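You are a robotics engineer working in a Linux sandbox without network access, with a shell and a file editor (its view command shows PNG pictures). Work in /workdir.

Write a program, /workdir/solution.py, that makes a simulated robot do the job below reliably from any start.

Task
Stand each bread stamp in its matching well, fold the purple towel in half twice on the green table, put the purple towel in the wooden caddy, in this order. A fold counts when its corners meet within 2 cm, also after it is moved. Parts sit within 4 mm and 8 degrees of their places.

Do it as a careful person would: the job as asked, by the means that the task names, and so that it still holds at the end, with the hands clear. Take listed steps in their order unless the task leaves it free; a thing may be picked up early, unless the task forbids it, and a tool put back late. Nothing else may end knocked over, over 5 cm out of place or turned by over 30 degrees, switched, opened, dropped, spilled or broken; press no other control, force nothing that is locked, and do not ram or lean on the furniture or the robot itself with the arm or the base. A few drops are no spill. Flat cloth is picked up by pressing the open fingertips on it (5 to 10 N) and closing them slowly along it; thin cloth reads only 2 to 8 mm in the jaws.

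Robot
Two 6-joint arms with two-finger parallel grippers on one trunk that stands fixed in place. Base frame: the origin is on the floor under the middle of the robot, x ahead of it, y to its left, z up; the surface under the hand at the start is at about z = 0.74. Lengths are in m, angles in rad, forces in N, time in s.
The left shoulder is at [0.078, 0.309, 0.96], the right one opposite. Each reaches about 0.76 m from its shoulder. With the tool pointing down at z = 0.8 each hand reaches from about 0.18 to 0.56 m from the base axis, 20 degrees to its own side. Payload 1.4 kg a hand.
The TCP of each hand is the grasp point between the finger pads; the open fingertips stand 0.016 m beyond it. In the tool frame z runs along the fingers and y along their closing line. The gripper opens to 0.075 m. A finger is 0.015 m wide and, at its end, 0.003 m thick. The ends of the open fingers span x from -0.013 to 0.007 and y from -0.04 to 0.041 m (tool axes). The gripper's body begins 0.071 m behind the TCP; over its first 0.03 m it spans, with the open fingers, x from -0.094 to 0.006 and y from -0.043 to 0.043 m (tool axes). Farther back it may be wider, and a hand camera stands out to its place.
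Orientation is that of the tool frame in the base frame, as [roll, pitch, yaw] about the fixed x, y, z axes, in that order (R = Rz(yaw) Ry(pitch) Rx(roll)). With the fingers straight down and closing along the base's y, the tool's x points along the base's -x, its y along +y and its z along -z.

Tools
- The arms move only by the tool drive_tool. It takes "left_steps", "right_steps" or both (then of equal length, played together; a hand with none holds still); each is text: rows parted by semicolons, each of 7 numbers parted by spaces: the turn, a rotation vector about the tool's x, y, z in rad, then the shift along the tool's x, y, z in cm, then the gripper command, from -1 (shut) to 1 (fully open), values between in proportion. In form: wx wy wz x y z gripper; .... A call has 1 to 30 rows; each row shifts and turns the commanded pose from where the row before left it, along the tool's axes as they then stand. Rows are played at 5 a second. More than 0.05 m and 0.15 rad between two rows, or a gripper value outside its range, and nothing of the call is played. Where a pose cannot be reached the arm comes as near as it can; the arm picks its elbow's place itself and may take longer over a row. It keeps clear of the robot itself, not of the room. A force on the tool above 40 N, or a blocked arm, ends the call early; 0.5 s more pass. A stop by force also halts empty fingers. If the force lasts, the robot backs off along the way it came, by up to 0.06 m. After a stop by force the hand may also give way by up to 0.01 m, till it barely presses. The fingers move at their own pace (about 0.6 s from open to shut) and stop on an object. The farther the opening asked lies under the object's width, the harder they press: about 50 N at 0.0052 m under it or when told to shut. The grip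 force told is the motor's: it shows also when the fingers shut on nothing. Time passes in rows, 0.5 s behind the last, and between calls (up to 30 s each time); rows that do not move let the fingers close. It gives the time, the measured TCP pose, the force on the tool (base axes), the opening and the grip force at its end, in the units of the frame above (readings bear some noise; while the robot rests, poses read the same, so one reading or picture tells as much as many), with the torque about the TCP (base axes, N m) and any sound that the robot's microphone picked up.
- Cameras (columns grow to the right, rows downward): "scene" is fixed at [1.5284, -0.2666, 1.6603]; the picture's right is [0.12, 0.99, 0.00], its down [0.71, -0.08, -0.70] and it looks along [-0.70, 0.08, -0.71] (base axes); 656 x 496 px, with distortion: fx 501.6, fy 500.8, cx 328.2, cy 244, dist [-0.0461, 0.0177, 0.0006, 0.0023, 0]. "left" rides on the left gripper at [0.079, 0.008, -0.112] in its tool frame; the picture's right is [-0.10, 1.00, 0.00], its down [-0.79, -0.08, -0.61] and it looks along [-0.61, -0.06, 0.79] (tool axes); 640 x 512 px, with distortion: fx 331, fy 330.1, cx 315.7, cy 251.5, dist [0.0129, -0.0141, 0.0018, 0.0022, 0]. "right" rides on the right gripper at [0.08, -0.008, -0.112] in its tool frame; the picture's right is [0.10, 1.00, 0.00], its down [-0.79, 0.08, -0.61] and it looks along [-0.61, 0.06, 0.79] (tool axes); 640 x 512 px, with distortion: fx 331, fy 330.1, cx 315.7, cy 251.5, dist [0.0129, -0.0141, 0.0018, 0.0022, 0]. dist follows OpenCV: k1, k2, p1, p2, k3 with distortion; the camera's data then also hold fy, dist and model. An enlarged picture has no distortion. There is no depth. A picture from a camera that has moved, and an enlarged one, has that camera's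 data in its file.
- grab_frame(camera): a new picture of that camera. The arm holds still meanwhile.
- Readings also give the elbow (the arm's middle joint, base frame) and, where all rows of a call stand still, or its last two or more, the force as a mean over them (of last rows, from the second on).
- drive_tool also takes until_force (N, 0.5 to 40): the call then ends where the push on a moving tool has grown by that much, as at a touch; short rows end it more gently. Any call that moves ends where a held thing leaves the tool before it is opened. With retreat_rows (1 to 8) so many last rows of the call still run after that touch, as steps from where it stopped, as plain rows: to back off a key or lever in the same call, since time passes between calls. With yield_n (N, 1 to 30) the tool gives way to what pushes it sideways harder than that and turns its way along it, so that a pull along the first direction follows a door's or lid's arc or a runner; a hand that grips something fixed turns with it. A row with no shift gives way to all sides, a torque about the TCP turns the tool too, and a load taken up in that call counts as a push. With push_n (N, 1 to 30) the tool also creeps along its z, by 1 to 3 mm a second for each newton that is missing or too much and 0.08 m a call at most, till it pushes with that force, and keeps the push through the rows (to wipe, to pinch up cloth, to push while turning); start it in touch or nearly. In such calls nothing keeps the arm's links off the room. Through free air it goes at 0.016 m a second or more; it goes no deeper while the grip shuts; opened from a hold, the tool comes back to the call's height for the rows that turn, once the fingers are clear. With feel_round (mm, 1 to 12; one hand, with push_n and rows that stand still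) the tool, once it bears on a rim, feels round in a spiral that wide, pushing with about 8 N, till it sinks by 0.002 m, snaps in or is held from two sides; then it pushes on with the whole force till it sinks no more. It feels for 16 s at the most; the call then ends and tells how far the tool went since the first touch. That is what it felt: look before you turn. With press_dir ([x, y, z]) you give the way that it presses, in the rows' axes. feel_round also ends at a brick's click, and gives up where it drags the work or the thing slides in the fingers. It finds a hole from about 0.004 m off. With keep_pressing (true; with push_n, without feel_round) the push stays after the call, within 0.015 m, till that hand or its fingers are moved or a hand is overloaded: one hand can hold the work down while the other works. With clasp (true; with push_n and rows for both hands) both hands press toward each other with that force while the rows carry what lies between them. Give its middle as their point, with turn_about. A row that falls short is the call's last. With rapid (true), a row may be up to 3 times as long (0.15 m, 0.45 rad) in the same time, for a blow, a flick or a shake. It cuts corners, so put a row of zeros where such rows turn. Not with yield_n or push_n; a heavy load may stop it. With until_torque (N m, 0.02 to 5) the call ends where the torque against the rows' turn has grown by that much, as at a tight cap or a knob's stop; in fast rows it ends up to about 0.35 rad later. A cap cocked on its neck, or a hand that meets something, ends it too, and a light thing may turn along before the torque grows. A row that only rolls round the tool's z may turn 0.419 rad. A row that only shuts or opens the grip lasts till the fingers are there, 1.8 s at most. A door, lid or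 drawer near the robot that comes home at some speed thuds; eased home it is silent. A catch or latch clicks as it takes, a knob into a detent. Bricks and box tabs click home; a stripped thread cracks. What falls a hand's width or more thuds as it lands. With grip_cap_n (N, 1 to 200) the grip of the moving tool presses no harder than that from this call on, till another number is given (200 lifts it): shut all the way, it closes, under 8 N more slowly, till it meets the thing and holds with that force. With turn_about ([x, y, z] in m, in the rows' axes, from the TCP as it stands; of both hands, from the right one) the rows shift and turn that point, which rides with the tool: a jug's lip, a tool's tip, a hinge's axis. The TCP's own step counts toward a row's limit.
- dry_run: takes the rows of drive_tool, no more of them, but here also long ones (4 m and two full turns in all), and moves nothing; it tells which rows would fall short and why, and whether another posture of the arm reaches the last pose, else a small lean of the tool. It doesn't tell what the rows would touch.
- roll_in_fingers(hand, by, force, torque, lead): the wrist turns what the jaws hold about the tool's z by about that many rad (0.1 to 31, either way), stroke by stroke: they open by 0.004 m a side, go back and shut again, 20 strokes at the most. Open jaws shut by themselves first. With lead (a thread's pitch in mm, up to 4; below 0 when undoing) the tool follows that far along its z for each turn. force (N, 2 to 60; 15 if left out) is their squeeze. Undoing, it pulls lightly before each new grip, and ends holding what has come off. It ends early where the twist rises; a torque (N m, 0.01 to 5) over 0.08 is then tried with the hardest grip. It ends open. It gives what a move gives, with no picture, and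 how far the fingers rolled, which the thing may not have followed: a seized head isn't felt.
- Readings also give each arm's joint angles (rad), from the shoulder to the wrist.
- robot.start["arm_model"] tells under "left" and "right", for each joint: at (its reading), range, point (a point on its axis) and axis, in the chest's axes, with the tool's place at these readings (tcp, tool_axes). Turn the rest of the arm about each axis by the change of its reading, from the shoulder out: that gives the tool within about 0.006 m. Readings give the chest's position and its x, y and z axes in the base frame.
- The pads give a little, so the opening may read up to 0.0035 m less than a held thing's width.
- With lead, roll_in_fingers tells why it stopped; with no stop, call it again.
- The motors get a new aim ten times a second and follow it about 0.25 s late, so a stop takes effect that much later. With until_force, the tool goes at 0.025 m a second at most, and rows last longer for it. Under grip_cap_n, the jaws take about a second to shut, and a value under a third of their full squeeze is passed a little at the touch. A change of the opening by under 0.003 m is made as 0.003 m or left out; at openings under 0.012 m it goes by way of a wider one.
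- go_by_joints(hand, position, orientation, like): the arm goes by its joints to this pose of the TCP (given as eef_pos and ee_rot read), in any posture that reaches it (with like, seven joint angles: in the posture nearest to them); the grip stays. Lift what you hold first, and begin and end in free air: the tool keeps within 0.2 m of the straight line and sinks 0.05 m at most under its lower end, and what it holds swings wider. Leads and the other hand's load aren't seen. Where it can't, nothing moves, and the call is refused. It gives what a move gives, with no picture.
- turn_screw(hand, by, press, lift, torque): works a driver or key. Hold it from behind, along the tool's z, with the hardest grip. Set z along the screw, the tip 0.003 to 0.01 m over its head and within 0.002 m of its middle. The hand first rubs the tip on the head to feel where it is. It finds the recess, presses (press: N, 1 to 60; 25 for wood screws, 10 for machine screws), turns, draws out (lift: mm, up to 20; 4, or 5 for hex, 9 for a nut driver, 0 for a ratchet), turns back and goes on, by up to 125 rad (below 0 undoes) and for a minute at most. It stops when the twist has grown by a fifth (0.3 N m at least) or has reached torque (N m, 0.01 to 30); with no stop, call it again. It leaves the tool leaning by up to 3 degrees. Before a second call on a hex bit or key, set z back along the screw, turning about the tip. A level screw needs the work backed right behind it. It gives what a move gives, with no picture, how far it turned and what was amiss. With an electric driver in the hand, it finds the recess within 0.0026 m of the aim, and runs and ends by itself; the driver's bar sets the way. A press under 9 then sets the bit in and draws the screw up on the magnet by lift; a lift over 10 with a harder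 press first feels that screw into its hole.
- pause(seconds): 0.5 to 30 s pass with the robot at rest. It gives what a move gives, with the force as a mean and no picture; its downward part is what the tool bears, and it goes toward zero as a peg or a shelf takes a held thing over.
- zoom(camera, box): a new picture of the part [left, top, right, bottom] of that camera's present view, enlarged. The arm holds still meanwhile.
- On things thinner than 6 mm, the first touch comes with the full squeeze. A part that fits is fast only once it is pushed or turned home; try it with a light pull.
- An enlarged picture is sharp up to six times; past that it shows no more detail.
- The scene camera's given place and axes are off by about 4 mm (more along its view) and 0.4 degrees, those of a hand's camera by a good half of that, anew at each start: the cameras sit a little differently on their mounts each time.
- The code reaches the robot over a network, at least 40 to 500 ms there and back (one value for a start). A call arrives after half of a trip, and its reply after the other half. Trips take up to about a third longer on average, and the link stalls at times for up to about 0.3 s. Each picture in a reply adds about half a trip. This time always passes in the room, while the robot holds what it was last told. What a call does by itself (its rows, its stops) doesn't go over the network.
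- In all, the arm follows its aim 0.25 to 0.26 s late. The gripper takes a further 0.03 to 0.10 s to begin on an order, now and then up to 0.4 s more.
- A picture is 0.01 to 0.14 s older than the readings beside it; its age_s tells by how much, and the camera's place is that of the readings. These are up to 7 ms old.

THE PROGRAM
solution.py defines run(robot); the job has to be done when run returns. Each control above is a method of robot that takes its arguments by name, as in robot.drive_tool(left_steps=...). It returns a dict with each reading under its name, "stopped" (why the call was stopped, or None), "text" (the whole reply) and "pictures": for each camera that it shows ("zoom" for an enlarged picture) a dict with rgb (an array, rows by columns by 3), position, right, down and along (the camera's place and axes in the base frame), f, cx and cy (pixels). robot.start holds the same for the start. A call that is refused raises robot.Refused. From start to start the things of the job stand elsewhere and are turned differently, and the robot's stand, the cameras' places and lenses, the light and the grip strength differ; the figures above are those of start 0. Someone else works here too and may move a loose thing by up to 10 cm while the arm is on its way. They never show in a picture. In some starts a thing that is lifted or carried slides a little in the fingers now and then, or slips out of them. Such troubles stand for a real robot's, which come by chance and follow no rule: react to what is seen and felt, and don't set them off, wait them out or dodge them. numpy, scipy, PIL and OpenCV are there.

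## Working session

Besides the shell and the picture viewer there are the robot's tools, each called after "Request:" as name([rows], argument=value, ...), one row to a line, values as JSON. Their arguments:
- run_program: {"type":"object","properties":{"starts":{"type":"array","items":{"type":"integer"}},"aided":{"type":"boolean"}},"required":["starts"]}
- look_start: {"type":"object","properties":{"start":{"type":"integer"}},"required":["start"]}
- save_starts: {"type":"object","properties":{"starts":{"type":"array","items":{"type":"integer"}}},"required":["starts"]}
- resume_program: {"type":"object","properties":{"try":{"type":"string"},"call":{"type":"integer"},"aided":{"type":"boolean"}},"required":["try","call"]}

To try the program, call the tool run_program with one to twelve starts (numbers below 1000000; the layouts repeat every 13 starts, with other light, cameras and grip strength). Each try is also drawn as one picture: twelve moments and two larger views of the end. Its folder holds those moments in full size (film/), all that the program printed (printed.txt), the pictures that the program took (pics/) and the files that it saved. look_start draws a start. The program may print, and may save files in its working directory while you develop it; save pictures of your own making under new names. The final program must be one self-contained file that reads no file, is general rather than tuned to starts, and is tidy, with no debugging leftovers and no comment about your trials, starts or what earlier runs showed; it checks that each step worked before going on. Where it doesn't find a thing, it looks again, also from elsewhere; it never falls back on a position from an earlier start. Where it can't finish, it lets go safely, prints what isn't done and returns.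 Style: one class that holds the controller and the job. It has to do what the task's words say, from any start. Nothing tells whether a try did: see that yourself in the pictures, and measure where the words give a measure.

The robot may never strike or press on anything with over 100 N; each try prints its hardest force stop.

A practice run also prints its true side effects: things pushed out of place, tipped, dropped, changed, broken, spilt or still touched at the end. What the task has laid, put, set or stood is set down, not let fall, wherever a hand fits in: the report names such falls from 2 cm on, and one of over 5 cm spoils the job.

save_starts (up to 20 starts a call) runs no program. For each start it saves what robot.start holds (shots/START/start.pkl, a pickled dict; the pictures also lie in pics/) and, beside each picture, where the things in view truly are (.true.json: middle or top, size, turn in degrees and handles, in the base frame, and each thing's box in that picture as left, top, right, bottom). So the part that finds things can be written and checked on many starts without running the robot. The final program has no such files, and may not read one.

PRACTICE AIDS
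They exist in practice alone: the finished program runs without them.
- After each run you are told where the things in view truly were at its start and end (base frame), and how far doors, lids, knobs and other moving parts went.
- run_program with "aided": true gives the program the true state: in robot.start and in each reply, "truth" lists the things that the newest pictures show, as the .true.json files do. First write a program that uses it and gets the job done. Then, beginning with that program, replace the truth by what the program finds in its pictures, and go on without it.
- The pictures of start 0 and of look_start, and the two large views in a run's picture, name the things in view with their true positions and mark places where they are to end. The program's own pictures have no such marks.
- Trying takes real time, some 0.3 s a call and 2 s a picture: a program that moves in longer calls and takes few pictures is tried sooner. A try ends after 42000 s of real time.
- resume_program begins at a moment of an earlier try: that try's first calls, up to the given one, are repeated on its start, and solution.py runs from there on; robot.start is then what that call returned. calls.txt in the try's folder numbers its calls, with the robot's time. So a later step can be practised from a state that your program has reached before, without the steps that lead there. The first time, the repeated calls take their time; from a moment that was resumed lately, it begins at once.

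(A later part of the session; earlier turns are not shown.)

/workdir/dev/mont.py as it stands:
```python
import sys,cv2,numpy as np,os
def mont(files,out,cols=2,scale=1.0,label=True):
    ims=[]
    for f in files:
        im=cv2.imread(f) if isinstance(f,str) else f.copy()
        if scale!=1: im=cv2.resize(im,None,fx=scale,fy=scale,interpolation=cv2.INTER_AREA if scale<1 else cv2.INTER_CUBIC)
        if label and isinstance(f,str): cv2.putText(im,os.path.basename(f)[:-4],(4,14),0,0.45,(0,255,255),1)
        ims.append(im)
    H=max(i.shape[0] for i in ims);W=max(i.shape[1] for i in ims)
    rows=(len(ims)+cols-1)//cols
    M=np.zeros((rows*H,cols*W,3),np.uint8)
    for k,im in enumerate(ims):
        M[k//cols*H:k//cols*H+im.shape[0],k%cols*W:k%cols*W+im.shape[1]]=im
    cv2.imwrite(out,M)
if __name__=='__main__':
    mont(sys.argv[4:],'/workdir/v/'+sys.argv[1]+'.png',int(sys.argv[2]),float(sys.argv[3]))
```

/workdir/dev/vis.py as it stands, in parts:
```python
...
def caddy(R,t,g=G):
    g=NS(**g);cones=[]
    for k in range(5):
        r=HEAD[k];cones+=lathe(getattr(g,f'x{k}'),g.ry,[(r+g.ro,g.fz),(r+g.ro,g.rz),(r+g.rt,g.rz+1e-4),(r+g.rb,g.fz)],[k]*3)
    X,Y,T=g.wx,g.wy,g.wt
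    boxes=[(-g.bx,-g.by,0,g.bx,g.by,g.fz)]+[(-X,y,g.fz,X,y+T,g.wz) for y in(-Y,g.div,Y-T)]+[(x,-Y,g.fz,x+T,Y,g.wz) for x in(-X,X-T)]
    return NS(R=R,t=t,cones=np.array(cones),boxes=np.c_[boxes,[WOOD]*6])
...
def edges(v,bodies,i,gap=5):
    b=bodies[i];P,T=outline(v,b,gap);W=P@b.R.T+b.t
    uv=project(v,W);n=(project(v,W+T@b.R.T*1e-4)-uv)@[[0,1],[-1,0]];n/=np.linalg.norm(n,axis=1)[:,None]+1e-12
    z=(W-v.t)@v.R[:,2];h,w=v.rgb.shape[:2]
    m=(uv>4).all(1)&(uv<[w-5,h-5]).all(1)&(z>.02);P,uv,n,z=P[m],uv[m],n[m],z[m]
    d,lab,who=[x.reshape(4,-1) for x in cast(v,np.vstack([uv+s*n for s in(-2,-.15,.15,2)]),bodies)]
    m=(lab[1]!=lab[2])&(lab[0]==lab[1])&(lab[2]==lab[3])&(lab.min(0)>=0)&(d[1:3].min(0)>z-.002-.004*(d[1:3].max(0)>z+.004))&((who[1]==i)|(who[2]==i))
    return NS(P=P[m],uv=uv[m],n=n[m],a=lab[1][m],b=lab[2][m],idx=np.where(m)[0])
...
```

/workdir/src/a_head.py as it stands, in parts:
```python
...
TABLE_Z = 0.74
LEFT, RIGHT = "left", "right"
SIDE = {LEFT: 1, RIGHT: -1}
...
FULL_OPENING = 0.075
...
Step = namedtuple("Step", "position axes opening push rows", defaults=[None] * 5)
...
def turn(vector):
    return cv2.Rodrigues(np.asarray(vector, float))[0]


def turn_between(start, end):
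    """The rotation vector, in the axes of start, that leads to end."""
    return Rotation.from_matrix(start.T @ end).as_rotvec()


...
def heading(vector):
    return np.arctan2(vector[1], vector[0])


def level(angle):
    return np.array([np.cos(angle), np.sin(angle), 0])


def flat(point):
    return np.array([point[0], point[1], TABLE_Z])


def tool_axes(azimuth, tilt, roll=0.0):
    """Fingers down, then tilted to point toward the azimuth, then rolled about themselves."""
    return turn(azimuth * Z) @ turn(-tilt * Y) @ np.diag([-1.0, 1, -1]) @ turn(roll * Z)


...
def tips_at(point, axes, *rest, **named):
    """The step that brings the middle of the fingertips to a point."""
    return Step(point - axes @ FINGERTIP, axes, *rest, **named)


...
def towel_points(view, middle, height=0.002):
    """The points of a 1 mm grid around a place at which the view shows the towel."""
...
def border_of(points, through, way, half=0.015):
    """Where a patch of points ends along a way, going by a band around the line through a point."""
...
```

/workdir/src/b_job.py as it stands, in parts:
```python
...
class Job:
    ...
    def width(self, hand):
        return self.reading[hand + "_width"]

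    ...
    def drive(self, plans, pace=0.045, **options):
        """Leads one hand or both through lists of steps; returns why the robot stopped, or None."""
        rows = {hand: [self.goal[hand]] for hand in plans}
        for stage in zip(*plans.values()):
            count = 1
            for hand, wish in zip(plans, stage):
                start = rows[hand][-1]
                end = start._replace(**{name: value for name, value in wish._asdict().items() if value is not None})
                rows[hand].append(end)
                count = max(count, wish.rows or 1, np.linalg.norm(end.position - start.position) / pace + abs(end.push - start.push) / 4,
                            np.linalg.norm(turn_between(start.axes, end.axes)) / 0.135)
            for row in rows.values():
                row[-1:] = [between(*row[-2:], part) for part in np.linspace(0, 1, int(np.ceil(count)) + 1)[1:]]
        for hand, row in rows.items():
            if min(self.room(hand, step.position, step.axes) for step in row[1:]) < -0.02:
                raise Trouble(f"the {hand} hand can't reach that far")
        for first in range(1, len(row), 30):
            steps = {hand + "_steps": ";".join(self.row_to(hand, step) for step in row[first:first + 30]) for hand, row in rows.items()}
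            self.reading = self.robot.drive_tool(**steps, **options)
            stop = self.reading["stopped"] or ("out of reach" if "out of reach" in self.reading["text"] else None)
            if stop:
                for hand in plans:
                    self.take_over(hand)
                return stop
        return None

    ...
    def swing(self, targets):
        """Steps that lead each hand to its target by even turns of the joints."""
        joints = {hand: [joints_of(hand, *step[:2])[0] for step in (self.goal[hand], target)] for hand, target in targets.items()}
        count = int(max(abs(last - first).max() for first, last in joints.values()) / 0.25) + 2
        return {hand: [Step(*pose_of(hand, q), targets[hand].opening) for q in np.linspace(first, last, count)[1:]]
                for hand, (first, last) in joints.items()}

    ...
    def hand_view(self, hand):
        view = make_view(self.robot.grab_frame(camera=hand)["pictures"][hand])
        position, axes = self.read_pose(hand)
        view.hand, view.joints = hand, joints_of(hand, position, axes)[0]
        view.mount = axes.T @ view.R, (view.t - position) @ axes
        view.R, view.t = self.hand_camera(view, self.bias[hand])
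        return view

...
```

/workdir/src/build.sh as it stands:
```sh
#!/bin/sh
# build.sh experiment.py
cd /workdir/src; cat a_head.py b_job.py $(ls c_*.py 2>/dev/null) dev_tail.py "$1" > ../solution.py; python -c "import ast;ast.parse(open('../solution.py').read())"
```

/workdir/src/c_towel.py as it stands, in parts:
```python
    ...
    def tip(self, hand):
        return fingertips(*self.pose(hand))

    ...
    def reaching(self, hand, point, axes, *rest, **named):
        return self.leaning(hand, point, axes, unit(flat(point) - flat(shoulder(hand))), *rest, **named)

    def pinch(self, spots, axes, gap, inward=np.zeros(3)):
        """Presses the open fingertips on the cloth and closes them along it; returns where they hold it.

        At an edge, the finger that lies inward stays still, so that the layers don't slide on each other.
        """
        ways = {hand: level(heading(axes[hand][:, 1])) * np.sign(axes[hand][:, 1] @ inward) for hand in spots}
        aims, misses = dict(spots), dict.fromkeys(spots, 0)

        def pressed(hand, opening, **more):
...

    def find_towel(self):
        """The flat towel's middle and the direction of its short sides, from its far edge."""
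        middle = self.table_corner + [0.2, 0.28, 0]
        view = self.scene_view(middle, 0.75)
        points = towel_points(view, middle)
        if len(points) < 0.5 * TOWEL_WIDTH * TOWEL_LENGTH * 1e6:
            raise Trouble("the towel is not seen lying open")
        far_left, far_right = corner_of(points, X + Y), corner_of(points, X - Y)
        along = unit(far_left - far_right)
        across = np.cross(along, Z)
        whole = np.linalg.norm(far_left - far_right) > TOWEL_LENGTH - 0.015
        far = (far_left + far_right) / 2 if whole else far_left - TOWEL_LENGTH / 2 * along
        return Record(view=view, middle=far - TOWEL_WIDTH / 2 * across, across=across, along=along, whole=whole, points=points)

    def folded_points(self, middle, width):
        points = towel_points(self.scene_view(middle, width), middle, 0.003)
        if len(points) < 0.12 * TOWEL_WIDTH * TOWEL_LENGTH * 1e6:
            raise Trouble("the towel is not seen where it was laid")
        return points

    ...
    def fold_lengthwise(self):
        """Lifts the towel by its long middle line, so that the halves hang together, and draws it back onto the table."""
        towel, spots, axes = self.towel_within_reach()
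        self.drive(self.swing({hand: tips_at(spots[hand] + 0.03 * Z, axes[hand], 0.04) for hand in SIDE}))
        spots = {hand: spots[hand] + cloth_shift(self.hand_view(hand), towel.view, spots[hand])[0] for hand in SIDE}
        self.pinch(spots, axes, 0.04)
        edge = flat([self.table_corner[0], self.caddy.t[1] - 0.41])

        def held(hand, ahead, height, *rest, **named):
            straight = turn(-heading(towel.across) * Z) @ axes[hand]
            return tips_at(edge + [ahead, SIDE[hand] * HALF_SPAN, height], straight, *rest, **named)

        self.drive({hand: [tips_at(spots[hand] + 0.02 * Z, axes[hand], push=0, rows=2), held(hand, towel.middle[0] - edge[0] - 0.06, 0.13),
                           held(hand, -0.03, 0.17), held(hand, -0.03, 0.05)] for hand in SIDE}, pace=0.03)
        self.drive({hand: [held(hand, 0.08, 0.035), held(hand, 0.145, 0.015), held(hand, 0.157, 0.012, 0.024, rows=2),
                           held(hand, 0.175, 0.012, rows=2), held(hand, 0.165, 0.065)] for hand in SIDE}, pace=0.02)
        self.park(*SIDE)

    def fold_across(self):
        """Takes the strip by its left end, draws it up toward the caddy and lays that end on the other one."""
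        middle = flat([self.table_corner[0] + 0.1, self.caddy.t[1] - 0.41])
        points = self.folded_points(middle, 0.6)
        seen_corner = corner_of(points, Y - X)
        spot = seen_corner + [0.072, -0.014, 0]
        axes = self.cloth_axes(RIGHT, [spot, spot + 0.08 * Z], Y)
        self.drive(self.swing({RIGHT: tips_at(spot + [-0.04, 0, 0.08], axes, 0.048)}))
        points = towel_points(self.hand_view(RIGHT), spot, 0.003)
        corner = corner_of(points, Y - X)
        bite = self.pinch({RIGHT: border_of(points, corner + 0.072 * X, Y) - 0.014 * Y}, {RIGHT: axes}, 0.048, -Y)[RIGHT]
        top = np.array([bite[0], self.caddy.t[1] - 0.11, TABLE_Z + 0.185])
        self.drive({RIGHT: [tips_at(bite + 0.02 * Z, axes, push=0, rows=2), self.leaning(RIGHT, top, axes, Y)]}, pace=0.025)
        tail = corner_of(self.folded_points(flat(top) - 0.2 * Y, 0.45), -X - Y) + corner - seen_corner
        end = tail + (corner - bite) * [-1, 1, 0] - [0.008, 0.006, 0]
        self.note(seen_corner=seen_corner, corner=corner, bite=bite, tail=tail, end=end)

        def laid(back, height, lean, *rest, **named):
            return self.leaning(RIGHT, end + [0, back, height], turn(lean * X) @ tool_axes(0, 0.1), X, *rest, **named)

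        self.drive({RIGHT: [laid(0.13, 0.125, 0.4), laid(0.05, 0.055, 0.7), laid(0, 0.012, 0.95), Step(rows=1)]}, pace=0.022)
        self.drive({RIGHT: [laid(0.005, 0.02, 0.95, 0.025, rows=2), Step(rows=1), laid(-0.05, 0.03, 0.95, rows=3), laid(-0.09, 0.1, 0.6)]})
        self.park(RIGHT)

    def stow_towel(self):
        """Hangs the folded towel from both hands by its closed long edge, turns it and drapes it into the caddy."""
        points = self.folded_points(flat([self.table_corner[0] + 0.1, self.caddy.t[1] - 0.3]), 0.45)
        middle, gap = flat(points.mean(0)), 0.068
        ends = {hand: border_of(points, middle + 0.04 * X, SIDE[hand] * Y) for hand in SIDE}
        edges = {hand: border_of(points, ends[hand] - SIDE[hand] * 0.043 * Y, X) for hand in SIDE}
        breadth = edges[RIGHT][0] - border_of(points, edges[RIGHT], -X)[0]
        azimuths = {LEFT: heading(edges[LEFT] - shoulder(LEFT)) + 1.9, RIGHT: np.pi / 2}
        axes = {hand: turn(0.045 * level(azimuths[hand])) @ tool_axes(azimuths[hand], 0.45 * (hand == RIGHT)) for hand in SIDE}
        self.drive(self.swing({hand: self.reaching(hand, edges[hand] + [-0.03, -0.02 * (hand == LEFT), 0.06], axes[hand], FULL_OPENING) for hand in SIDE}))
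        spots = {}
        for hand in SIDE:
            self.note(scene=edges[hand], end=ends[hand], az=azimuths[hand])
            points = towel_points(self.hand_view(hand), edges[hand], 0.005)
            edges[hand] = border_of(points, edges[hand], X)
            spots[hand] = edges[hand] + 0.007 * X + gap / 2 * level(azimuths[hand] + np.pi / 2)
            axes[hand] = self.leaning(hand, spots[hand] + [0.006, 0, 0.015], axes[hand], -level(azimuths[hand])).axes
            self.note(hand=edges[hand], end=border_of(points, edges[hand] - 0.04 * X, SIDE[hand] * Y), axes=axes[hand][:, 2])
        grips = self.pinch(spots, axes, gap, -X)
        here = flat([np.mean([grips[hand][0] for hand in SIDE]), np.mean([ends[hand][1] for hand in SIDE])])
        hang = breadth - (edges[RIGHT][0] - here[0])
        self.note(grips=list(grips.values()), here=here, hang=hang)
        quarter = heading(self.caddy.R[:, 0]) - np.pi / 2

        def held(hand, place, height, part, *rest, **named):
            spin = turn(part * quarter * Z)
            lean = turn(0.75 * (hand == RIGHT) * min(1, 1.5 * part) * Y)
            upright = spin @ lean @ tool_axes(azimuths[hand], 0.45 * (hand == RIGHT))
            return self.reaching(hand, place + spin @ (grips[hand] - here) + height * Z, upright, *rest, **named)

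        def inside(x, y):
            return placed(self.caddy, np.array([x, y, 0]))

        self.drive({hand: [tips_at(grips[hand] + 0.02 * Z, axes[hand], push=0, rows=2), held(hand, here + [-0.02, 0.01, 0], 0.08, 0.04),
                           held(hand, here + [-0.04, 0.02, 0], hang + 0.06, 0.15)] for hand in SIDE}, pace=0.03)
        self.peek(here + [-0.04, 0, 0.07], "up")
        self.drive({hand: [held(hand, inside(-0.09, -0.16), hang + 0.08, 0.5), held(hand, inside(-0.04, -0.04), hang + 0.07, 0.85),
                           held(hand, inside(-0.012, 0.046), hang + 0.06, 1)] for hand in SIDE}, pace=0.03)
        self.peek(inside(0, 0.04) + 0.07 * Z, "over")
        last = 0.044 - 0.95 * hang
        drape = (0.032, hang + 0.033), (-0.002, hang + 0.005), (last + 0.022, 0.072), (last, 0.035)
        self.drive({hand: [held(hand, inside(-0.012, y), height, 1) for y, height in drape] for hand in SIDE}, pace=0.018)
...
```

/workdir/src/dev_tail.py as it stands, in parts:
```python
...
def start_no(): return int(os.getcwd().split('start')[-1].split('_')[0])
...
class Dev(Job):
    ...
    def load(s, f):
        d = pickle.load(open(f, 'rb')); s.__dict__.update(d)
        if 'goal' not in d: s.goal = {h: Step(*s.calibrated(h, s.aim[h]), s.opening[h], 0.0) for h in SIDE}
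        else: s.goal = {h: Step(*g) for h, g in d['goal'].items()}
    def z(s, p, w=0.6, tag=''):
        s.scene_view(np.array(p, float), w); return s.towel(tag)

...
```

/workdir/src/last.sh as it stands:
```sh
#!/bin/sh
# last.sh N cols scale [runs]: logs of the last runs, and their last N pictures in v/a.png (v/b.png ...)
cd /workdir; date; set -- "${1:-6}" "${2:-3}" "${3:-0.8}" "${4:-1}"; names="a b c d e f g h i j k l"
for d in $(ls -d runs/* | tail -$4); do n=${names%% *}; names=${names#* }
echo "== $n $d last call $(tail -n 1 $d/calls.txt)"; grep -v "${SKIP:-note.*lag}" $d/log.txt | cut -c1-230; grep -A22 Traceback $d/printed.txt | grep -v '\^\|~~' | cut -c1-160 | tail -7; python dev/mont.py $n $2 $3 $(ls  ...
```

```bash
cd /workdir/src; python - <<'EOF'
s=open('c_towel.py').read()
a=s.index('    def pinch('); b=s.index('    def find_towel(')
s=s[:a]+'''    def pinch(self, spots, axes, gap, inward=np.zeros(3), rise=0.0):
        """Presses the open fingertips on the cloth and closes them along it; returns where they hold it.

        At an edge, the outer finger slides on the table to catch every layer, while the one that lies
        inward, higher by rise, stays still so that the layers don't slide on each other.
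        """
        ways = {hand: level(heading(axes[hand][:, 1])) * np.sign(axes[hand][:, 1] @ inward) for hand in spots}
        aims, misses, push = dict(spots), dict.fromkeys(spots, 0), 4 if rise else 7

        def at(hand, height, opening, *rest):
            lean = turn(min(0.2, rise / max(opening, 0.02)) * np.cross(ways[hand], Z))
            return tips_at(aims[hand] + height * Z + ways[hand] * (gap - opening) / 2, lean @ axes[hand], opening, *rest)

        for _ in range(3):
            aims = {hand: aims[hand] - misses[hand] for hand in spots}
            self.drive({hand: [at(hand, 0.015, gap, 0), at(hand, 0.006, gap), at(hand, -0.001, gap, 4, 2)] for hand in spots})
            misses = {hand: flat(self.tip(hand)) - spots[hand] for hand in spots}
            self.note(misses=list(misses.values()))
            if max(abs(misses[hand] @ axes[hand][:, 1]) for hand in spots) < (0.004 if rise else 0.0025):
                break
        aims = {hand: aims[hand] + 0.008 * ways[hand] for hand in spots}
        for opening in np.linspace(gap, 0.012, 4 if rise else 2)[1:]:
            self.drive({hand: [Step(push=push), at(hand, -0.001, opening, push, 3 if rise else 6)] for hand in spots})
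            for hand in spots:
                lag = (gap - self.width(hand)) / 2 - (self.tip(hand) - spots[hand] - misses[hand]) @ ways[hand]
                aims[hand] = aims[hand] + np.clip(lag, -0.01, 0.01) * ways[hand]
                self.note(lag=lag, z=self.tip(hand)[2])
        self.drive({hand: [at(hand, -0.001, 0.0, push), Step(rows=2)] for hand in spots})
        for _ in range(3):
            weak = [hand for hand in spots if self.reading[hand + "_grip_force"] < 20]
            if weak:
                self.drive({hand: [Step(opening=self.width(hand) + 0.004), Step(opening=0.0), Step(rows=2)] for hand in weak})
        self.note(planned=[spots[hand] + misses[hand] + ways[hand] * gap / 2 for hand in spots], got=[self.tip(hand) for hand in spots], w=[self.width(hand) for hand in spots])
        return {hand: flat(self.tip(hand)) for hand in spots}

    def edge_axes(self, hand, edge, gap):
        """The tool for a pinch on an edge that runs along y: as square to it and as upright as the arm allows."""
        choices = []
        for azimuth, tilt in product(np.radians(np.arange(50, 91, 2.5)), np.arange(-0.6, 0.7, 0.05)):
            way, axes = level(azimuth + np.pi / 2), tool_axes(azimuth, tilt)
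            room = min(self.room(hand, *tips_at(edge + 0.008 * X + along * way + 0.012 * Z, turn(lean * np.cross(way, Z)) @ axes)[:2])
                       for along, lean in ((gap / 2, 0.09), (gap - 0.015, 0.2)))
            choices.append((0.4 * abs(tilt - 0.45 * (hand == RIGHT)) - azimuth + 20 * max(0, 0.1 - room), azimuth, axes))
        return min(choices, key=lambda choice: choice[0])[1:]

'''+s[b:]
s=s.replace("held(hand, 0.08, 0.035), held(hand, 0.145, 0.015), held(hand, 0.157, 0.012, 0.024, rows=2),\n                           held(hand, 0.175, 0.012, rows=2), held(hand, 0.165, 0.065)]","held(hand, 0.09, 0.035), held(hand, 0.16, 0.015), held(hand, 0.172, 0.012, 0.024, rows=2),\n                           held(hand, 0.19, 0.012, rows=2), held(hand, 0.18, 0.065)]")
s=s.replace("{RIGHT: axes}, 0.048, -Y)[RIGHT]","{RIGHT: axes}, 0.048, -Y, 0.004)[RIGHT]").replace("self.caddy.t[1] - 0.11, TABLE_Z + 0.185","self.caddy.t[1] - 0.065, TABLE_Z + 0.185")
a=s.index('        azimuths = {LEFT'); b=s.index('        here = flat([np.mean')
s=s[:a]+'''        azimuths, axes, spots = {}, {}, {}
        for hand in SIDE:
            azimuths[hand], axes[hand] = self.edge_axes(hand, edges[hand], gap)
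        self.drive(self.swing({hand: self.reaching(hand, edges[hand] + [-0.03, -0.02 * (hand == LEFT), 0.06], axes[hand], FULL_OPENING) for hand in SIDE}))
        for hand in SIDE:
            self.note(scene=edges[hand], end=ends[hand], az=azimuths[hand])
            points = towel_points(self.hand_view(hand), edges[hand], 0.005)
            edges[hand] = border_of(points, edges[hand], X)
            azimuths[hand], axes[hand] = self.edge_axes(hand, edges[hand], gap)
            spots[hand] = edges[hand] + 0.008 * X + gap / 2 * level(azimuths[hand] + np.pi / 2)
            self.note(hand=edges[hand], end=border_of(points, edges[hand] - 0.04 * X, SIDE[hand] * Y), axes=axes[hand][:, 2])
        grips = self.pinch(spots, axes, gap, -X, 0.006)
'''+s[b:]
s=s.replace("[tips_at(grips[hand] + 0.02 * Z, axes[hand], push=0, rows=2), held(hand, here","[self.reaching(hand, grips[hand] + 0.02 * Z, axes[hand], push=0, rows=2), held(hand, here")
open('c_towel.py','w').write(s)
s=open('b_job.py').read()
s=s.replace("np.linalg.norm(turn_between(start.axes, end.axes)) / 0.135)","np.linalg.norm(turn_between(start.axes, end.axes)) / 0.135 + abs(end.push - start.push) / 7)")
open('b_job.py','w').write(s)
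EOF
cat > e43.py <<'EOF'
def run(robot):
    j = Dev(robot); j.load({9: '/workdir/runs/053_start9/035_state.pkl', 0: '/workdir/runs/053_start0/036_state.pkl'}[start_no()]); j.overview.image = np.zeros((496, 656, 0))
    j.fold_across(); j.stow_towel(); j.peek(j.caddy.t, 'in')
EOF
./build.sh e43.py
```

```text
(no output)
```

Request:
resume_program(try="053_start9", call=35, aided=true)

```text
start 9: the program crashed; ended at 100 s after 14 calls; force stops 0; side effects: none; picture: runs/055_start9/film.png
truly, at the start (base frame, m): wooden caddy middle [0.52, 0.19, 0.755], turned 90.0 degrees; smallest bread stamp middle [0.471, 0.505, 0.754], turned -179.0 degrees; small bread stamp middle [0.665, 0.386, 0.796], turned -93.0 degrees; medium bread stamp middle [0.406, 0.4, 0.796], turned 90.0 degrees; large bread stamp middle [0.482, 0.37, 0.796], turned 176.0 degrees; largest bread stamp middle [0.574, 0.397, 0.796], turned -87.0 degrees; purple towel middle [0.511, -0.349, 0.738], its own corners [[0.709, -0.145, 0.741], [0.397, -0.094, 0.742], [0.321, -0.546, 0.73], [0.633, -0.539, 0.675]], 96% lying open; green table top [0.72, 0.07, 0.74], turned 90.0 degrees; wooden caddy top [0.52, 0.154, 0.748], turned 90.0 degrees; stamp board middle [0.54, 0.4, 0.745], turned 90.0 degrees
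truly, at the end (base frame, m): wooden caddy middle [0.52, 0.19, 0.755], turned 90.0 degrees; smallest bread stamp middle [0.471, 0.505, 0.754], turned -179.0 degrees; small bread stamp middle [0.665, 0.386, 0.796], turned -93.0 degrees; medium bread stamp middle [0.406, 0.4, 0.796], turned 90.0 degrees; large bread stamp middle [0.482, 0.37, 0.796], turned 176.0 degrees; largest bread stamp middle [0.574, 0.397, 0.796], turned -87.0 degrees; purple towel middle [0.411, -0.087, 0.745], its own corners [[0.337, -0.192, 0.751], [0.33, -0.196, 0.744], [0.332, -0.196, 0.742], [0.331, -0.189, 0.741]], 26% lying open; green table top [0.72, 0.07, 0.74], turned 90.0 degrees; wooden caddy top [0.52, 0.154, 0.748], turned 90.0 degrees; stamp board middle [0.54, 0.4, 0.745], turned 90.0 degrees
Traceback (most recent call last):
  File "solution.py", line 973, in run
    j.fold_across(); j.stow_towel(); j.peek(j.caddy.t, 'in')
                     ~~~~~~~~~~~~^^
  File "solution.py", line 833, in stow_towel
    self.drive(self.swing({hand: self.reaching(hand, edges[hand] + [-0.03, -0.02 * (hand == LEFT), 0.06], axes[hand], FULL_OPENING) for hand in SIDE}))
                                 ~~~~~~~~~~~~~^^^^^^^^^^^^^^^^^^^^^^^^^^^^^^^^^^^^^^^^^^^^^^^^^^^^^^^^^^^^^^^^^^^^^^^^^^^^^^^^^^^^^
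  File "solution.py", line 686, in reaching
    return self.leaning(hand, point, axes, unit(flat(point) - flat(shoulder(hand))), *rest, **named)
           ~~~~~~~~~~~~^^^^^^^^^^^^^^^^^^^^^^^^^^^^^^^^^^^^^^^^^^^^^^^^^^^^^^^^^^^^^^^^^^^^^^^^^^^^^
  File "solution.py", line 683, in leaning
    raise Trouble(f"the {hand} hand can't reach {point.round(2)}")
<run_path>.Trouble: the left hand can't reach [ 0.46 -0.03  0.8 ]
```

```bash
SKIP=zzz /workdir/src/last.sh 9 3 0.8
```

```text
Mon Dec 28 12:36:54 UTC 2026
== a runs/055_start9 last call 49 100.0 s zoom
TOWEL seen #1 [[0.331, 0.012, 0.741], [0.323, 0.006, 0.743], [0.324, -0.452, 0.743], [0.323, -0.445, 0.741]] d01,02,03,12,13,23 [ 10. 464. 457. 458. 451.   7.] top 0.756 open 0.52
  note #4 misses [[-0.0009  0.0012  0.    ]]
  note #5 lag 0.006 z 0.7405
  note #6 lag -0.0002 z 0.7411
  note #7 lag -0.0008 z 0.7406
  note #8 planned [[ 0.3952 -0.0322  0.74  ]] got [[ 0.3974 -0.0347  0.7409]] w [0.0062]
TOWEL seen #10 [[0.349, 0.149, 0.933], [0.342, 0.148, 0.94], [0.333, -0.193, 0.743], [0.333, -0.187, 0.741]] d01,02,03,12,13,23 [ 10. 392. 387. 394. 390.   6.] top 0.953 open 0.39
  note #10 seen_corner [0.3213 0.0106 0.74  ] corner [0.3241 0.0087 0.74  ] bite [ 0.3974 -0.0347  0.74  ] tail [ 0.3372 -0.191   0.74  ] end [ 0.4025 -0.1537  0.74  ]
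TOWEL seen #14 [[0.337, -0.192, 0.751], [0.33, -0.196, 0.744], [0.332, -0.196, 0.742], [0.331, -0.189, 0.741]] d01,02,03,12,13,23 [11. 11. 12.  3.  8.  7.] top 0.765 open 0.26
  File "solution.py", line 833, in stow_towel
    self.drive(self.swing({hand: self.reaching(hand, edges[hand] + [-0.03, -0.02 * (hand == LEFT), 0.06], axes[hand], FULL_OPENING) for hand in SIDE}))
  File "solution.py", line 686, in reaching
    return self.leaning(hand, point, axes, unit(flat(point) - flat(shoulder(hand))), *rest, **named)
  File "solution.py", line 683, in leaning
    raise Trouble(f"the {hand} hand can't reach {point.round(2)}")
<run_path>.Trouble: the left hand can't reach [ 0.46 -0.03  0.8 ]
```

View /workdir/v/a.png

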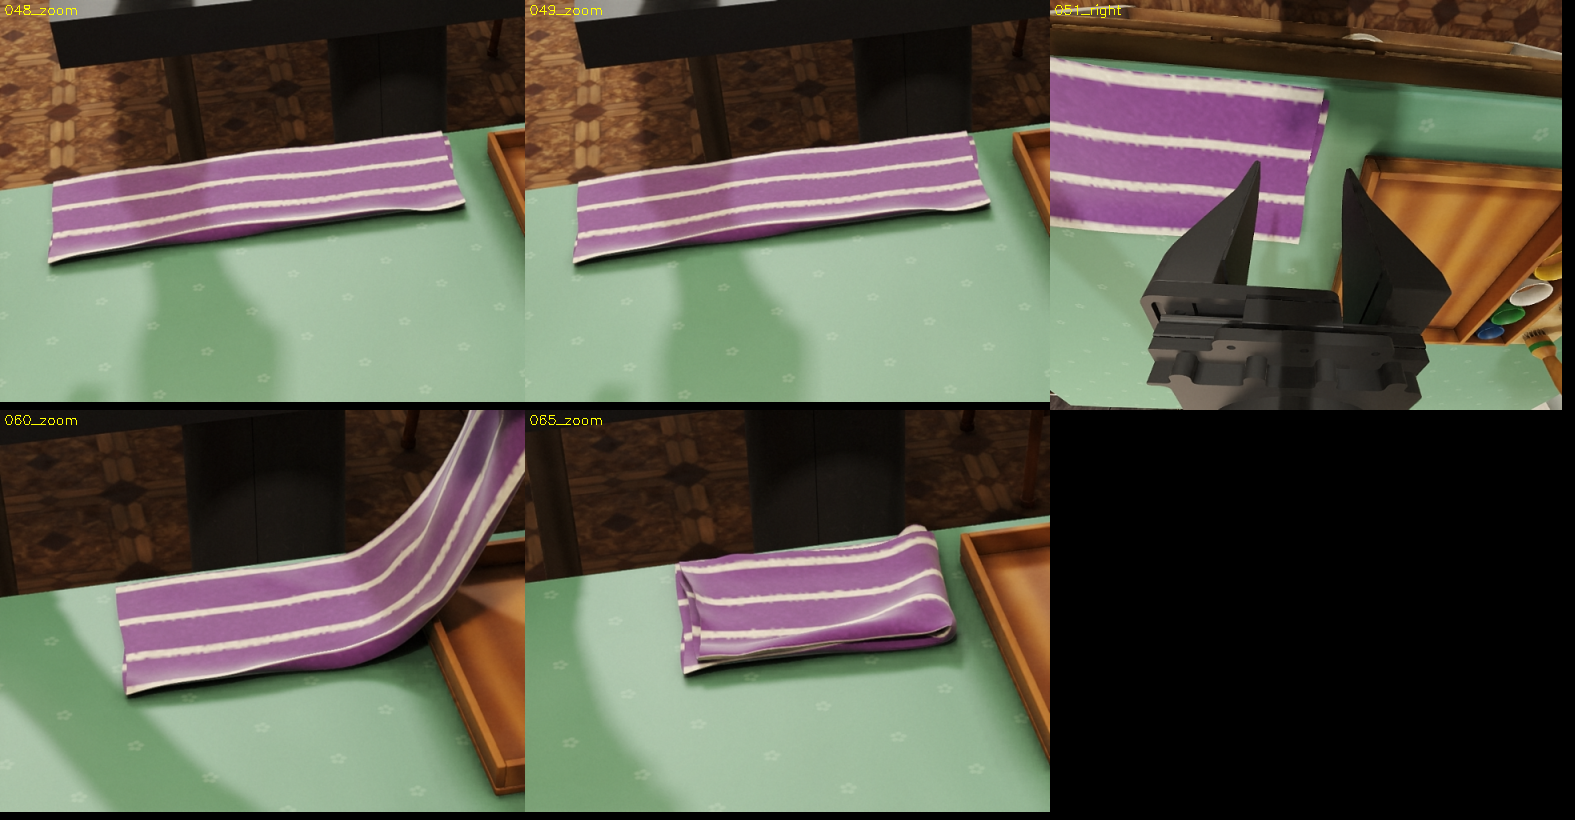

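```bash
cd /workdir/src; python - <<'EOF'
s=open('c_towel.py').read()
a=s.index('    def edge_axes('); b=s.index('    def find_towel(')
s=s[:a]+'''    def edge_grip(self, hand, edge, gap):
        """Spot, axes and azimuth for a pinch on a far edge: as square to it and as upright as the arm allows."""
        choices = []
        for azimuth, tilt in product(np.radians(np.arange(50, 91, 2.5)), np.arange(-0.6, 0.7, 0.05)):
            way, axes = level(azimuth + np.pi / 2), tool_axes(azimuth, tilt)
            spot = edge + 0.008 * X + gap / 2 * way
            room = min(self.room(hand, *tips_at(spot + along * way + 0.012 * Z, turn(lean * np.cross(way, Z)) @ axes)[:2])
                       for along, lean in ((0, 0), (0, 0.09), (gap / 2 - 0.012, 0.2), (gap / 2, 0.2)))
            choices.append((0.4 * abs(tilt - 0.45 * (hand == RIGHT)) - azimuth + 20 * max(0, 0.1 - room), spot, axes, azimuth))
        return min(choices, key=lambda choice: choice[0])[1:]

'''+s[b:]
a=s.index('        azimuths, axes, spots = {}'); b=s.index('        grips = self.pinch(spots')
s=s[:a]+'''        self.drive(self.swing({hand: tips_at(*self.edge_grip(hand, edges[hand] + [0, -0.02 * (hand == LEFT), 0.06], gap)[:2], FULL_OPENING) for hand in SIDE}))
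        spots, axes, azimuths = {}, {}, {}
        for hand in SIDE:
            self.note(scene=edges[hand], end=ends[hand])
            points = towel_points(self.hand_view(hand), edges[hand], 0.005)
            edges[hand] = border_of(points, edges[hand], X)
            spots[hand], axes[hand], azimuths[hand] = self.edge_grip(hand, edges[hand], gap)
            self.note(hand=edges[hand], end=border_of(points, edges[hand] - 0.04 * X, SIDE[hand] * Y), axes=axes[hand][:, 2], az=azimuths[hand])
'''+s[b:]
open('c_towel.py','w').write(s)
EOF
cat > e44.py <<'EOF'
def run(robot):
    j = Dev(robot); j.load('/workdir/runs/055_start9/013_state.pkl'); j.overview.image = np.zeros((496, 656, 0))
    j.stow_towel(); j.peek(j.caddy.t, 'in')
EOF
ls ../runs/055_start9/*.pkl | tail -3; tail -4 ../runs/055_start9/calls.txt; ./build.sh e44.py; cat ../dev/mock.py
```

```text
../runs/055_start9/012_state.pkl
../runs/055_start9/013_state.pkl
../runs/055_start9/014_state.pkl
46 95.2 s drive_tool
47 97.6 s drive_tool
48 99.9 s drive_tool
49 100.0 s zoom
"""mock.py state.pkl zoom_picture_stem [left_stem right_stem]: runs solution.py on an ideal arm with fixed pictures."""
import sys, os, pickle, json, importlib.util, numpy as np, cv2
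from scipy.spatial.transform import Rotation
sys.path.insert(0, '/workdir'); sys.path.insert(0, '/workdir/dev')
import solution as S
from util import loadpic
class Mock:
    class Refused(Exception): pass
    def __init__(s, state, pics):
        d = pickle.load(open(state, 'rb')); s.pose = {h: (np.array(p), np.array(R)) for h, (p, R) in d['aim'].items()}; s.pics = pics; s.w = {h: 0.075 for h in S.SIDE}; s.t = 0
        s.start = s.reply()
    def reply(s, **more):
        r = dict(clock=s.t, stopped=None, text='', truth=[dict(name='purple towel', own_corners=[eval(os.environ.get("C", "[0.33, -0.31, 0.745]"))] * 4, top_z=0, lies_open=0)], **more)
        for h, (p, R) in s.pose.items():
            r.update({h + '_eef_pos': list(p), h + '_ee_rot': list(Rotation.from_matrix(R).as_euler('xyz')), h + '_width': max(s.w[h], 0.004), h + '_grip_force': 50, h + '_force': [0, 0, 0]})
        return r
    def drive_tool(s, **k):
        for h in S.SIDE:
            if h + '_steps' not in k: continue
            rows = [np.array(r.split(), float) for r in k[h + '_steps'].split(';')]; p, R = s.pose[h]
            for r in rows:
                assert np.linalg.norm(r[:3]) <= 0.15 and np.linalg.norm(r[3:6]) <= 5 and abs(r[6]) <= 1.0001, (h, r)
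                p, R = p + R @ r[3:6] / 100, R @ S.turn(r[:3]); s.w[h] = (r[6] + 1) / 2 * 0.075
            s.pose[h] = p, R
        s.t += 0.2 * len(rows) + 0.5
        return s.reply()
    def zoom(s, **k): return s.reply(pictures=dict(zoom=s.pics[0]))
    def grab_frame(s, camera): return s.reply(pictures={camera: s.pics[dict(scene=0, left=1, right=2)[camera] % len(s.pics)]})
    def pause(s, seconds): return s.reply()
m = Mock(os.path.abspath(sys.argv[1]), [loadpic(os.path.abspath(f)) for f in sys.argv[2:]])
os.makedirs('/tmp/mock_start4', exist_ok=True); os.chdir('/tmp/mock_start4'); os.system('rm -f *')
S.JOINT_STIFFNESS = S.JOINT_STIFFNESS * 1e6; S.log = print; S.Dev.hand_view_real = S.Dev.hand_view; S.Dev.show = lambda *a, **k: None
_t = S.Dev.towel
def quiet(s, tag=''): return np.array(s.robot.truth['purple towel']['own_corners'])
S.Dev.towel = quiet
S.run(m); print('mock time', m.t)
```

Request:
resume_program(try="055_start9", call=48, aided=true)

```text
start 9: the program ran to its end; ended at 135 s after 19 calls; force stops 0; side effects: none; picture: runs/056_start9/film.png
truly, at the start (base frame, m): wooden caddy middle [0.52, 0.19, 0.755], turned 90.0 degrees; smallest bread stamp middle [0.471, 0.505, 0.754], turned -179.0 degrees; small bread stamp middle [0.665, 0.386, 0.796], turned -93.0 degrees; medium bread stamp middle [0.406, 0.4, 0.796], turned 90.0 degrees; large bread stamp middle [0.482, 0.37, 0.796], turned 176.0 degrees; largest bread stamp middle [0.574, 0.397, 0.796], turned -87.0 degrees; purple towel middle [0.511, -0.349, 0.738], its own corners [[0.709, -0.145, 0.741], [0.397, -0.094, 0.742], [0.321, -0.546, 0.73], [0.633, -0.539, 0.675]], 96% lying open; green table top [0.72, 0.07, 0.74], turned 90.0 degrees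; wooden caddy top [0.52, 0.154, 0.748], turned 90.0 degrees; stamp board middle [0.54, 0.4, 0.745], turned 90.0 degrees
truly, at the end (base frame, m): wooden caddy middle [0.52, 0.19, 0.755], turned 90.0 degrees; smallest bread stamp middle [0.471, 0.505, 0.754], turned -179.0 degrees; small bread stamp middle [0.665, 0.386, 0.796], turned -93.0 degrees; medium bread stamp middle [0.406, 0.4, 0.796], turned 90.0 degrees; large bread stamp middle [0.482, 0.37, 0.796], turned 176.0 degrees; largest bread stamp middle [0.574, 0.397, 0.796], turned -87.0 degrees; purple towel middle [0.515, 0.174, 0.755], its own corners [[0.403, 0.243, 0.753], [0.401, 0.249, 0.75], [0.403, 0.245, 0.749], [0.427, 0.233, 0.749]], 26% lying open; green table top [0.72, 0.07, 0.74], turned 90.0 degrees; wooden caddy top [0.52, 0.154, 0.748], turned 90.0 degrees; stamp board middle [0.54, 0.4, 0.745], turned 90.0 degrees
```

```bash
SKIP=zzz /workdir/src/last.sh 9 3 0.8
```

```text
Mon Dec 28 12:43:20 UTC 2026
== a runs/056_start9 last call 67 135.2 s zoom
TOWEL seen #1 [[0.337, -0.192, 0.751], [0.33, -0.196, 0.744], [0.332, -0.196, 0.742], [0.331, -0.189, 0.741]] d01,02,03,12,13,23 [11. 11. 12.  3.  8.  7.] top 0.765 open 0.26
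  note #2 scene [ 0.4911 -0.0142  0.74  ] end [0.442  0.0288 0.74  ]
  note #3 hand [ 0.4931 -0.0142  0.74  ] end [0.4531 0.0278 0.74  ] axes [-0.0216 -0.0975 -0.995 ] az 1.3526
  note #3 scene [ 0.4711 -0.1572  0.74  ] end [ 0.442  -0.2002  0.74  ]
  note #4 hand [ 0.4871 -0.1572  0.74  ] end [ 0.4471 -0.2042  0.74  ] axes [ 0.      0.435  -0.9004] az 1.5708
  note #5 misses [[ 0.0023 -0.0004  0.    ]
 [-0.0014 -0.0004  0.    ]]
  note #6 lag 0.0064 z 0.7446
  note #6 lag 0.003 z 0.7428
  note #7 lag 0.0001 z 0.7454
  note #7 lag 0.0018 z 0.7433
  TEXT 8 stopped in row 4 (left hand): the held thing left the tool; the commanded pose is now the measured one
  note #8 lag -0.0008 z 0.7496
  note #8 lag 0.0055 z 0.7466
  note #9 planned [[ 0.437   0.0001  0.74  ]
 [ 0.4257 -0.1576  0.74  ]] got [[ 0.4346 -0.0047  0.745 ]
 [ 0.4232 -0.1512  0.744 ]] w [0.0074 0.0047]
  note #9 grips [[ 0.4346 -0.0047  0.74  ]
 [ 0.4232 -0.1512  0.74  ]] here [ 0.4289 -0.0857  0.74  ] hang 0.0858
TOWEL up #11 [[0.339, -0.172, 0.798], [0.347, -0.178, 0.789], [0.358, -0.181, 0.793], [0.364, -0.161, 0.763]] d01,02,03,12,13,23 [13. 22. 44. 12. 35. 37.] top 0.937 open 0.08
    widths 0.0074 0.0047
TOWEL over #13 [[0.399, 0.255, 0.796], [0.401, 0.246, 0.786], [0.405, 0.223, 0.782], [0.437, 0.219, 0.756]] d01,02,03,12,13,23 [14. 35. 66. 24. 54. 41.] top 0.923 open 0.09
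    widths 0.0043 0.0047
TOWEL laid #15 [[0.404, 0.244, 0.77], [0.403, 0.251, 0.77], [0.406, 0.244, 0.749], [0.428, 0.233, 0.749]] d01,02,03,12,13,23 [ 7. 21. 34. 22. 37. 25.] top 0.816 open 0.2
    widths 0.0043 0.0047
TOWEL in #19 [[0.403, 0.243, 0.753], [0.401, 0.249, 0.75], [0.403, 0.245, 0.749], [0.427, 0.233, 0.749]] d01,02,03,12,13,23 [ 7.  4. 26.  5. 31. 27.] top 0.781 open 0.26
    widths 0.0749 0.0749
```

View /workdir/v/a.png

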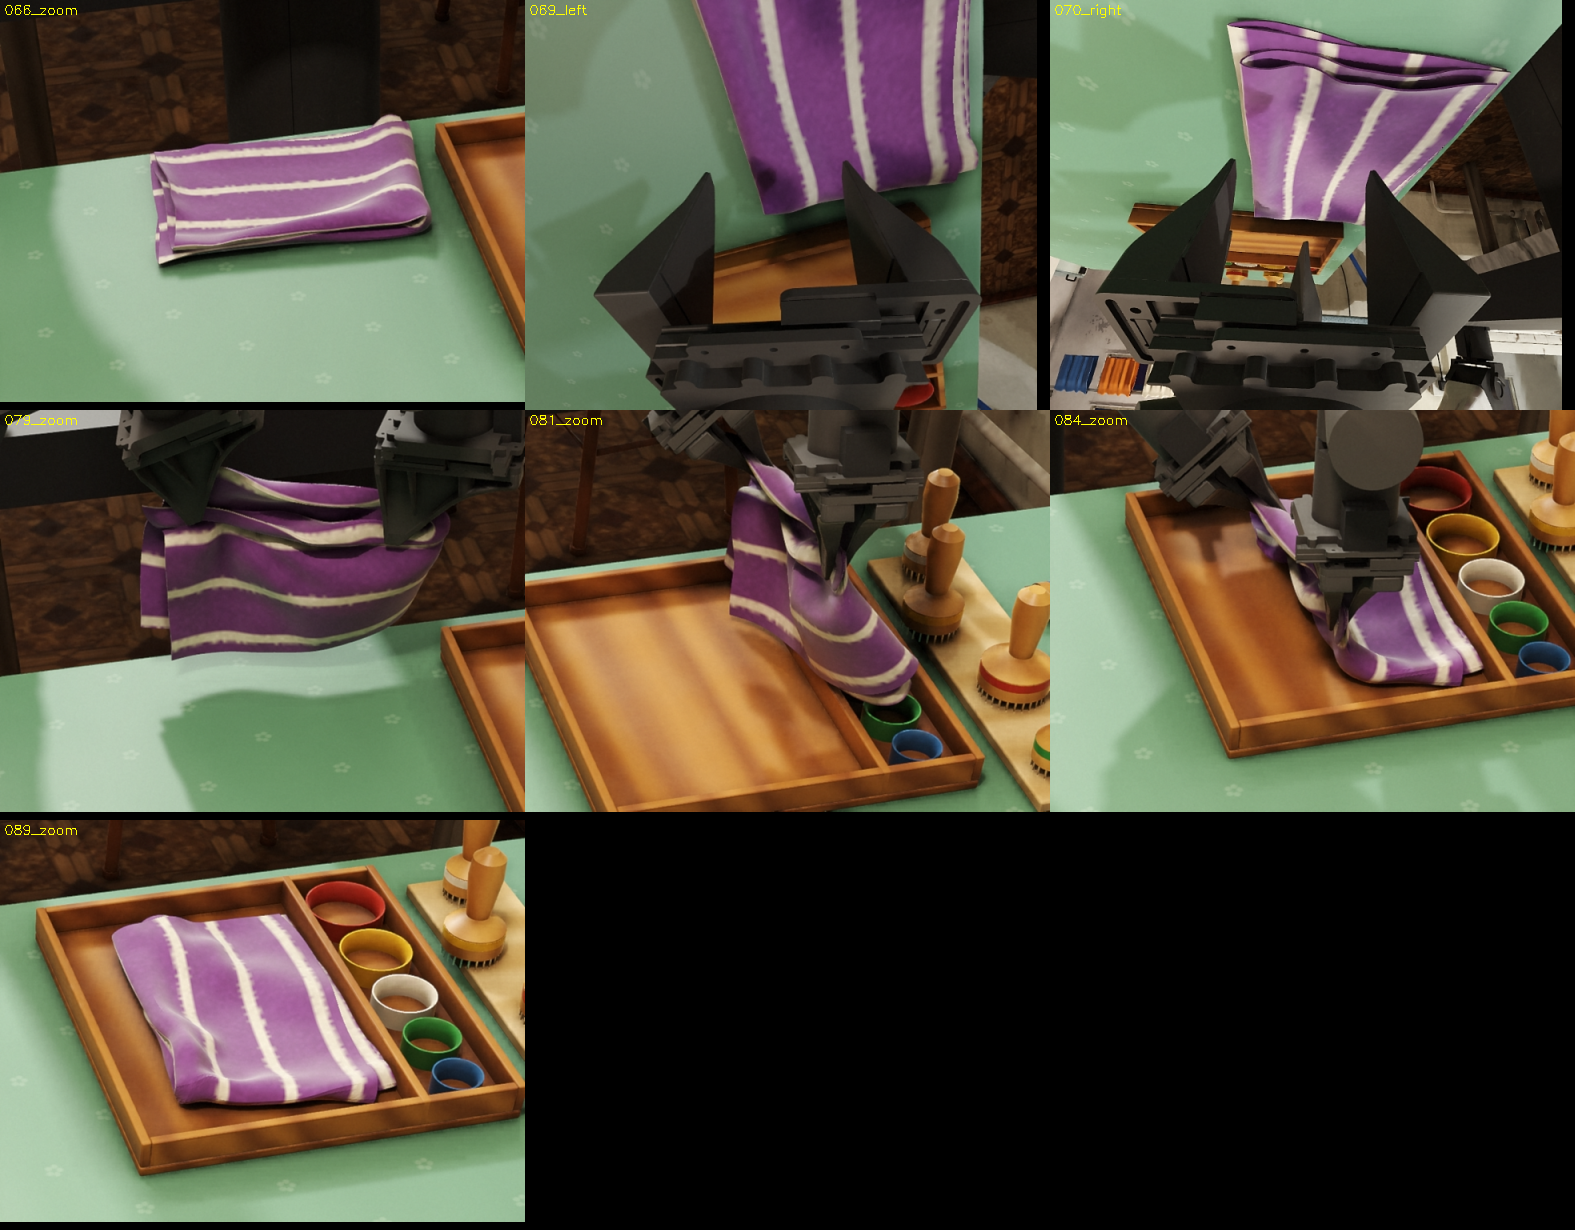

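```bash
cd /workdir/src; cat > e45.py <<'EOF'
def run(robot):
    j = Dev(robot); j.load('/workdir/runs/055_start9/013_state.pkl'); j.overview.image = np.zeros((496, 656, 0))
    self = j
    points = self.folded_points(flat([self.table_corner[0] + 0.1, self.caddy.t[1] - 0.3]), 0.45)
    middle, gap = flat(points.mean(0)), 0.068
    ends = {hand: border_of(points, middle + 0.04 * X, SIDE[hand] * Y) for hand in SIDE}
    edges = {hand: border_of(points, ends[hand] - SIDE[hand] * {LEFT: 0.043, RIGHT: 0.028}[hand] * Y, X) for hand in SIDE}
    self.drive(self.swing({hand: tips_at(*self.edge_grip(hand, edges[hand] + [0, -0.02 * (hand == LEFT), 0.06], gap)[:2], FULL_OPENING) for hand in SIDE}))
    spots, axes, azimuths = {}, {}, {}
    for hand in SIDE:
        points = towel_points(self.hand_view(hand), edges[hand], 0.005)
        edges[hand] = border_of(points, edges[hand], X)
        spots[hand], axes[hand], azimuths[hand] = self.edge_grip(hand, edges[hand], gap)
    drive = j.drive
    def spy(*a, **k):
        r = drive(*a, **k); j.z(middle + [0.04, -0.02, 0.02], 0.3, 'pinch'); return r
    j.drive = spy
    grips = self.pinch(spots, axes, gap, -X, 0.0035)
    self.drive({hand: [self.reaching(hand, grips[hand] + 0.03 * Z, axes[hand], push=0, rows=2)] for hand in SIDE})
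    self.drive({hand: [self.reaching(hand, grips[hand] + [-0.03, 0.005 * SIDE[hand], 0.16], tool_axes(azimuths[hand] - 0.15 * (hand == LEFT), 0.45 * (hand == RIGHT)))] for hand in SIDE}, pace=0.03)
    j.z(middle + [0.0, -0.0, 0.08], 0.35, 'up')
EOF
./build.sh e45.py
```

```text
(no output)
```

Request:
resume_program(try="055_start9", call=48, aided=true)

```text
start 9: the program crashed; ended at 109 s after 5 calls; force stops 0; side effects: bc towel is still touched; picture: runs/057_start9/film.png
truly, at the start (base frame, m): wooden caddy middle [0.52, 0.19, 0.755], turned 90.0 degrees; smallest bread stamp middle [0.471, 0.505, 0.754], turned -179.0 degrees; small bread stamp middle [0.665, 0.386, 0.796], turned -93.0 degrees; medium bread stamp middle [0.406, 0.4, 0.796], turned 90.0 degrees; large bread stamp middle [0.482, 0.37, 0.796], turned 176.0 degrees; largest bread stamp middle [0.574, 0.397, 0.796], turned -87.0 degrees; purple towel middle [0.511, -0.349, 0.738], its own corners [[0.709, -0.145, 0.741], [0.397, -0.094, 0.742], [0.321, -0.546, 0.73], [0.633, -0.539, 0.675]], 96% lying open; green table top [0.72, 0.07, 0.74], turned 90.0 degrees; wooden caddy top [0.52, 0.154, 0.748], turned 90.0 degrees; stamp board middle [0.54, 0.4, 0.745], turned 90.0 degrees
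truly, at the end (base frame, m): wooden caddy middle [0.52, 0.19, 0.755], turned 90.0 degrees; smallest bread stamp middle [0.471, 0.505, 0.754], turned -179.0 degrees; small bread stamp middle [0.665, 0.386, 0.796], turned -93.0 degrees; medium bread stamp middle [0.406, 0.4, 0.796], turned 90.0 degrees; large bread stamp middle [0.482, 0.37, 0.796], turned 176.0 degrees; largest bread stamp middle [0.574, 0.397, 0.796], turned -87.0 degrees; purple towel middle [0.411, -0.087, 0.744], its own corners [[0.336, -0.192, 0.747], [0.329, -0.195, 0.744], [0.332, -0.195, 0.743], [0.331, -0.189, 0.741]], 26% lying open; green table top [0.72, 0.07, 0.74], turned 90.0 degrees; wooden caddy top [0.52, 0.154, 0.748], turned 90.0 degrees; stamp board middle [0.54, 0.4, 0.745], turned 90.0 degrees
Traceback (most recent call last):
  File "solution.py", line 986, in run
    grips = self.pinch(spots, axes, gap, -X, 0.0035)
  File "solution.py", line 703, in pinch
    self.drive({hand: [at(hand, 0.015, gap, 0), at(hand, 0.006, gap), at(hand, -0.001, gap, 4, 2)] for hand in spots})
    ~~~~~~~~~~^^^^^^^^^^^^^^^^^^^^^^^^^^^^^^^^^^^^^^^^^^^^^^^^^^^^^^^^^^^^^^^^^^^^^^^^^^^^^^^^^^^^^^^^^^^^^^^^^^^^^^^^
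  File "solution.py", line 984, in spy
    r = drive(*a, **k); j.z(middle + [0.04, -0.02, 0.02], 0.3, 'pinch'); return r
  File "solution.py", line 889, in drive
    if s.overview is not None: s.save()
                               ~~~~~~^^
  File "solution.py", line 902, in save
    pickle.dump({k: v for k, v in s.__dict__.items() if k not in ('robot', 'reading', 'fit_log') and not k.startswith('overview')} | dict(goal={h: tuple(g) for h, g in s.goal.items()}, overview=Record(K=s.overview.K, R=s.overview.R, t=s.overview.t, image=np.zeros((*s.overview.image.shape[:2], 0)))), open('%03d_' % s.robot.n + name, 'wb'))
    ~~~~~~~~~~~^^^^^^^^^^^^^^^^^^^^^^^^^^^^^^^^^^^^^^^^^^^^^^^^^^^^^^^^^^^^^^^^^^^^^^^^^^^^^^^^^^^^^^^^^^^^^^^^^^^^^^^^^^^^^^^^^^^^^^^^^^^^^^^^^^^^^^^^^^^^^^^^^^^^^^^^^^^^^^^^^^^^^^^^^^^^^^^^^^^^^^^^^^^^^^^^^^^^^^^^^^^^^^^^^^^^^^^^^^^^^^^^^^^^^^^^^^^^^^^^^^^^^^^^^^^^^^^^^^^^^^^^^^^^^^^^^^^^^^^^^^^^^^^^^^^^^^^^^^^^^^^^^^^^^^^^^^^^^^^^^^^^^
AttributeError: Can't get local object 'run.<locals>.spy'
```

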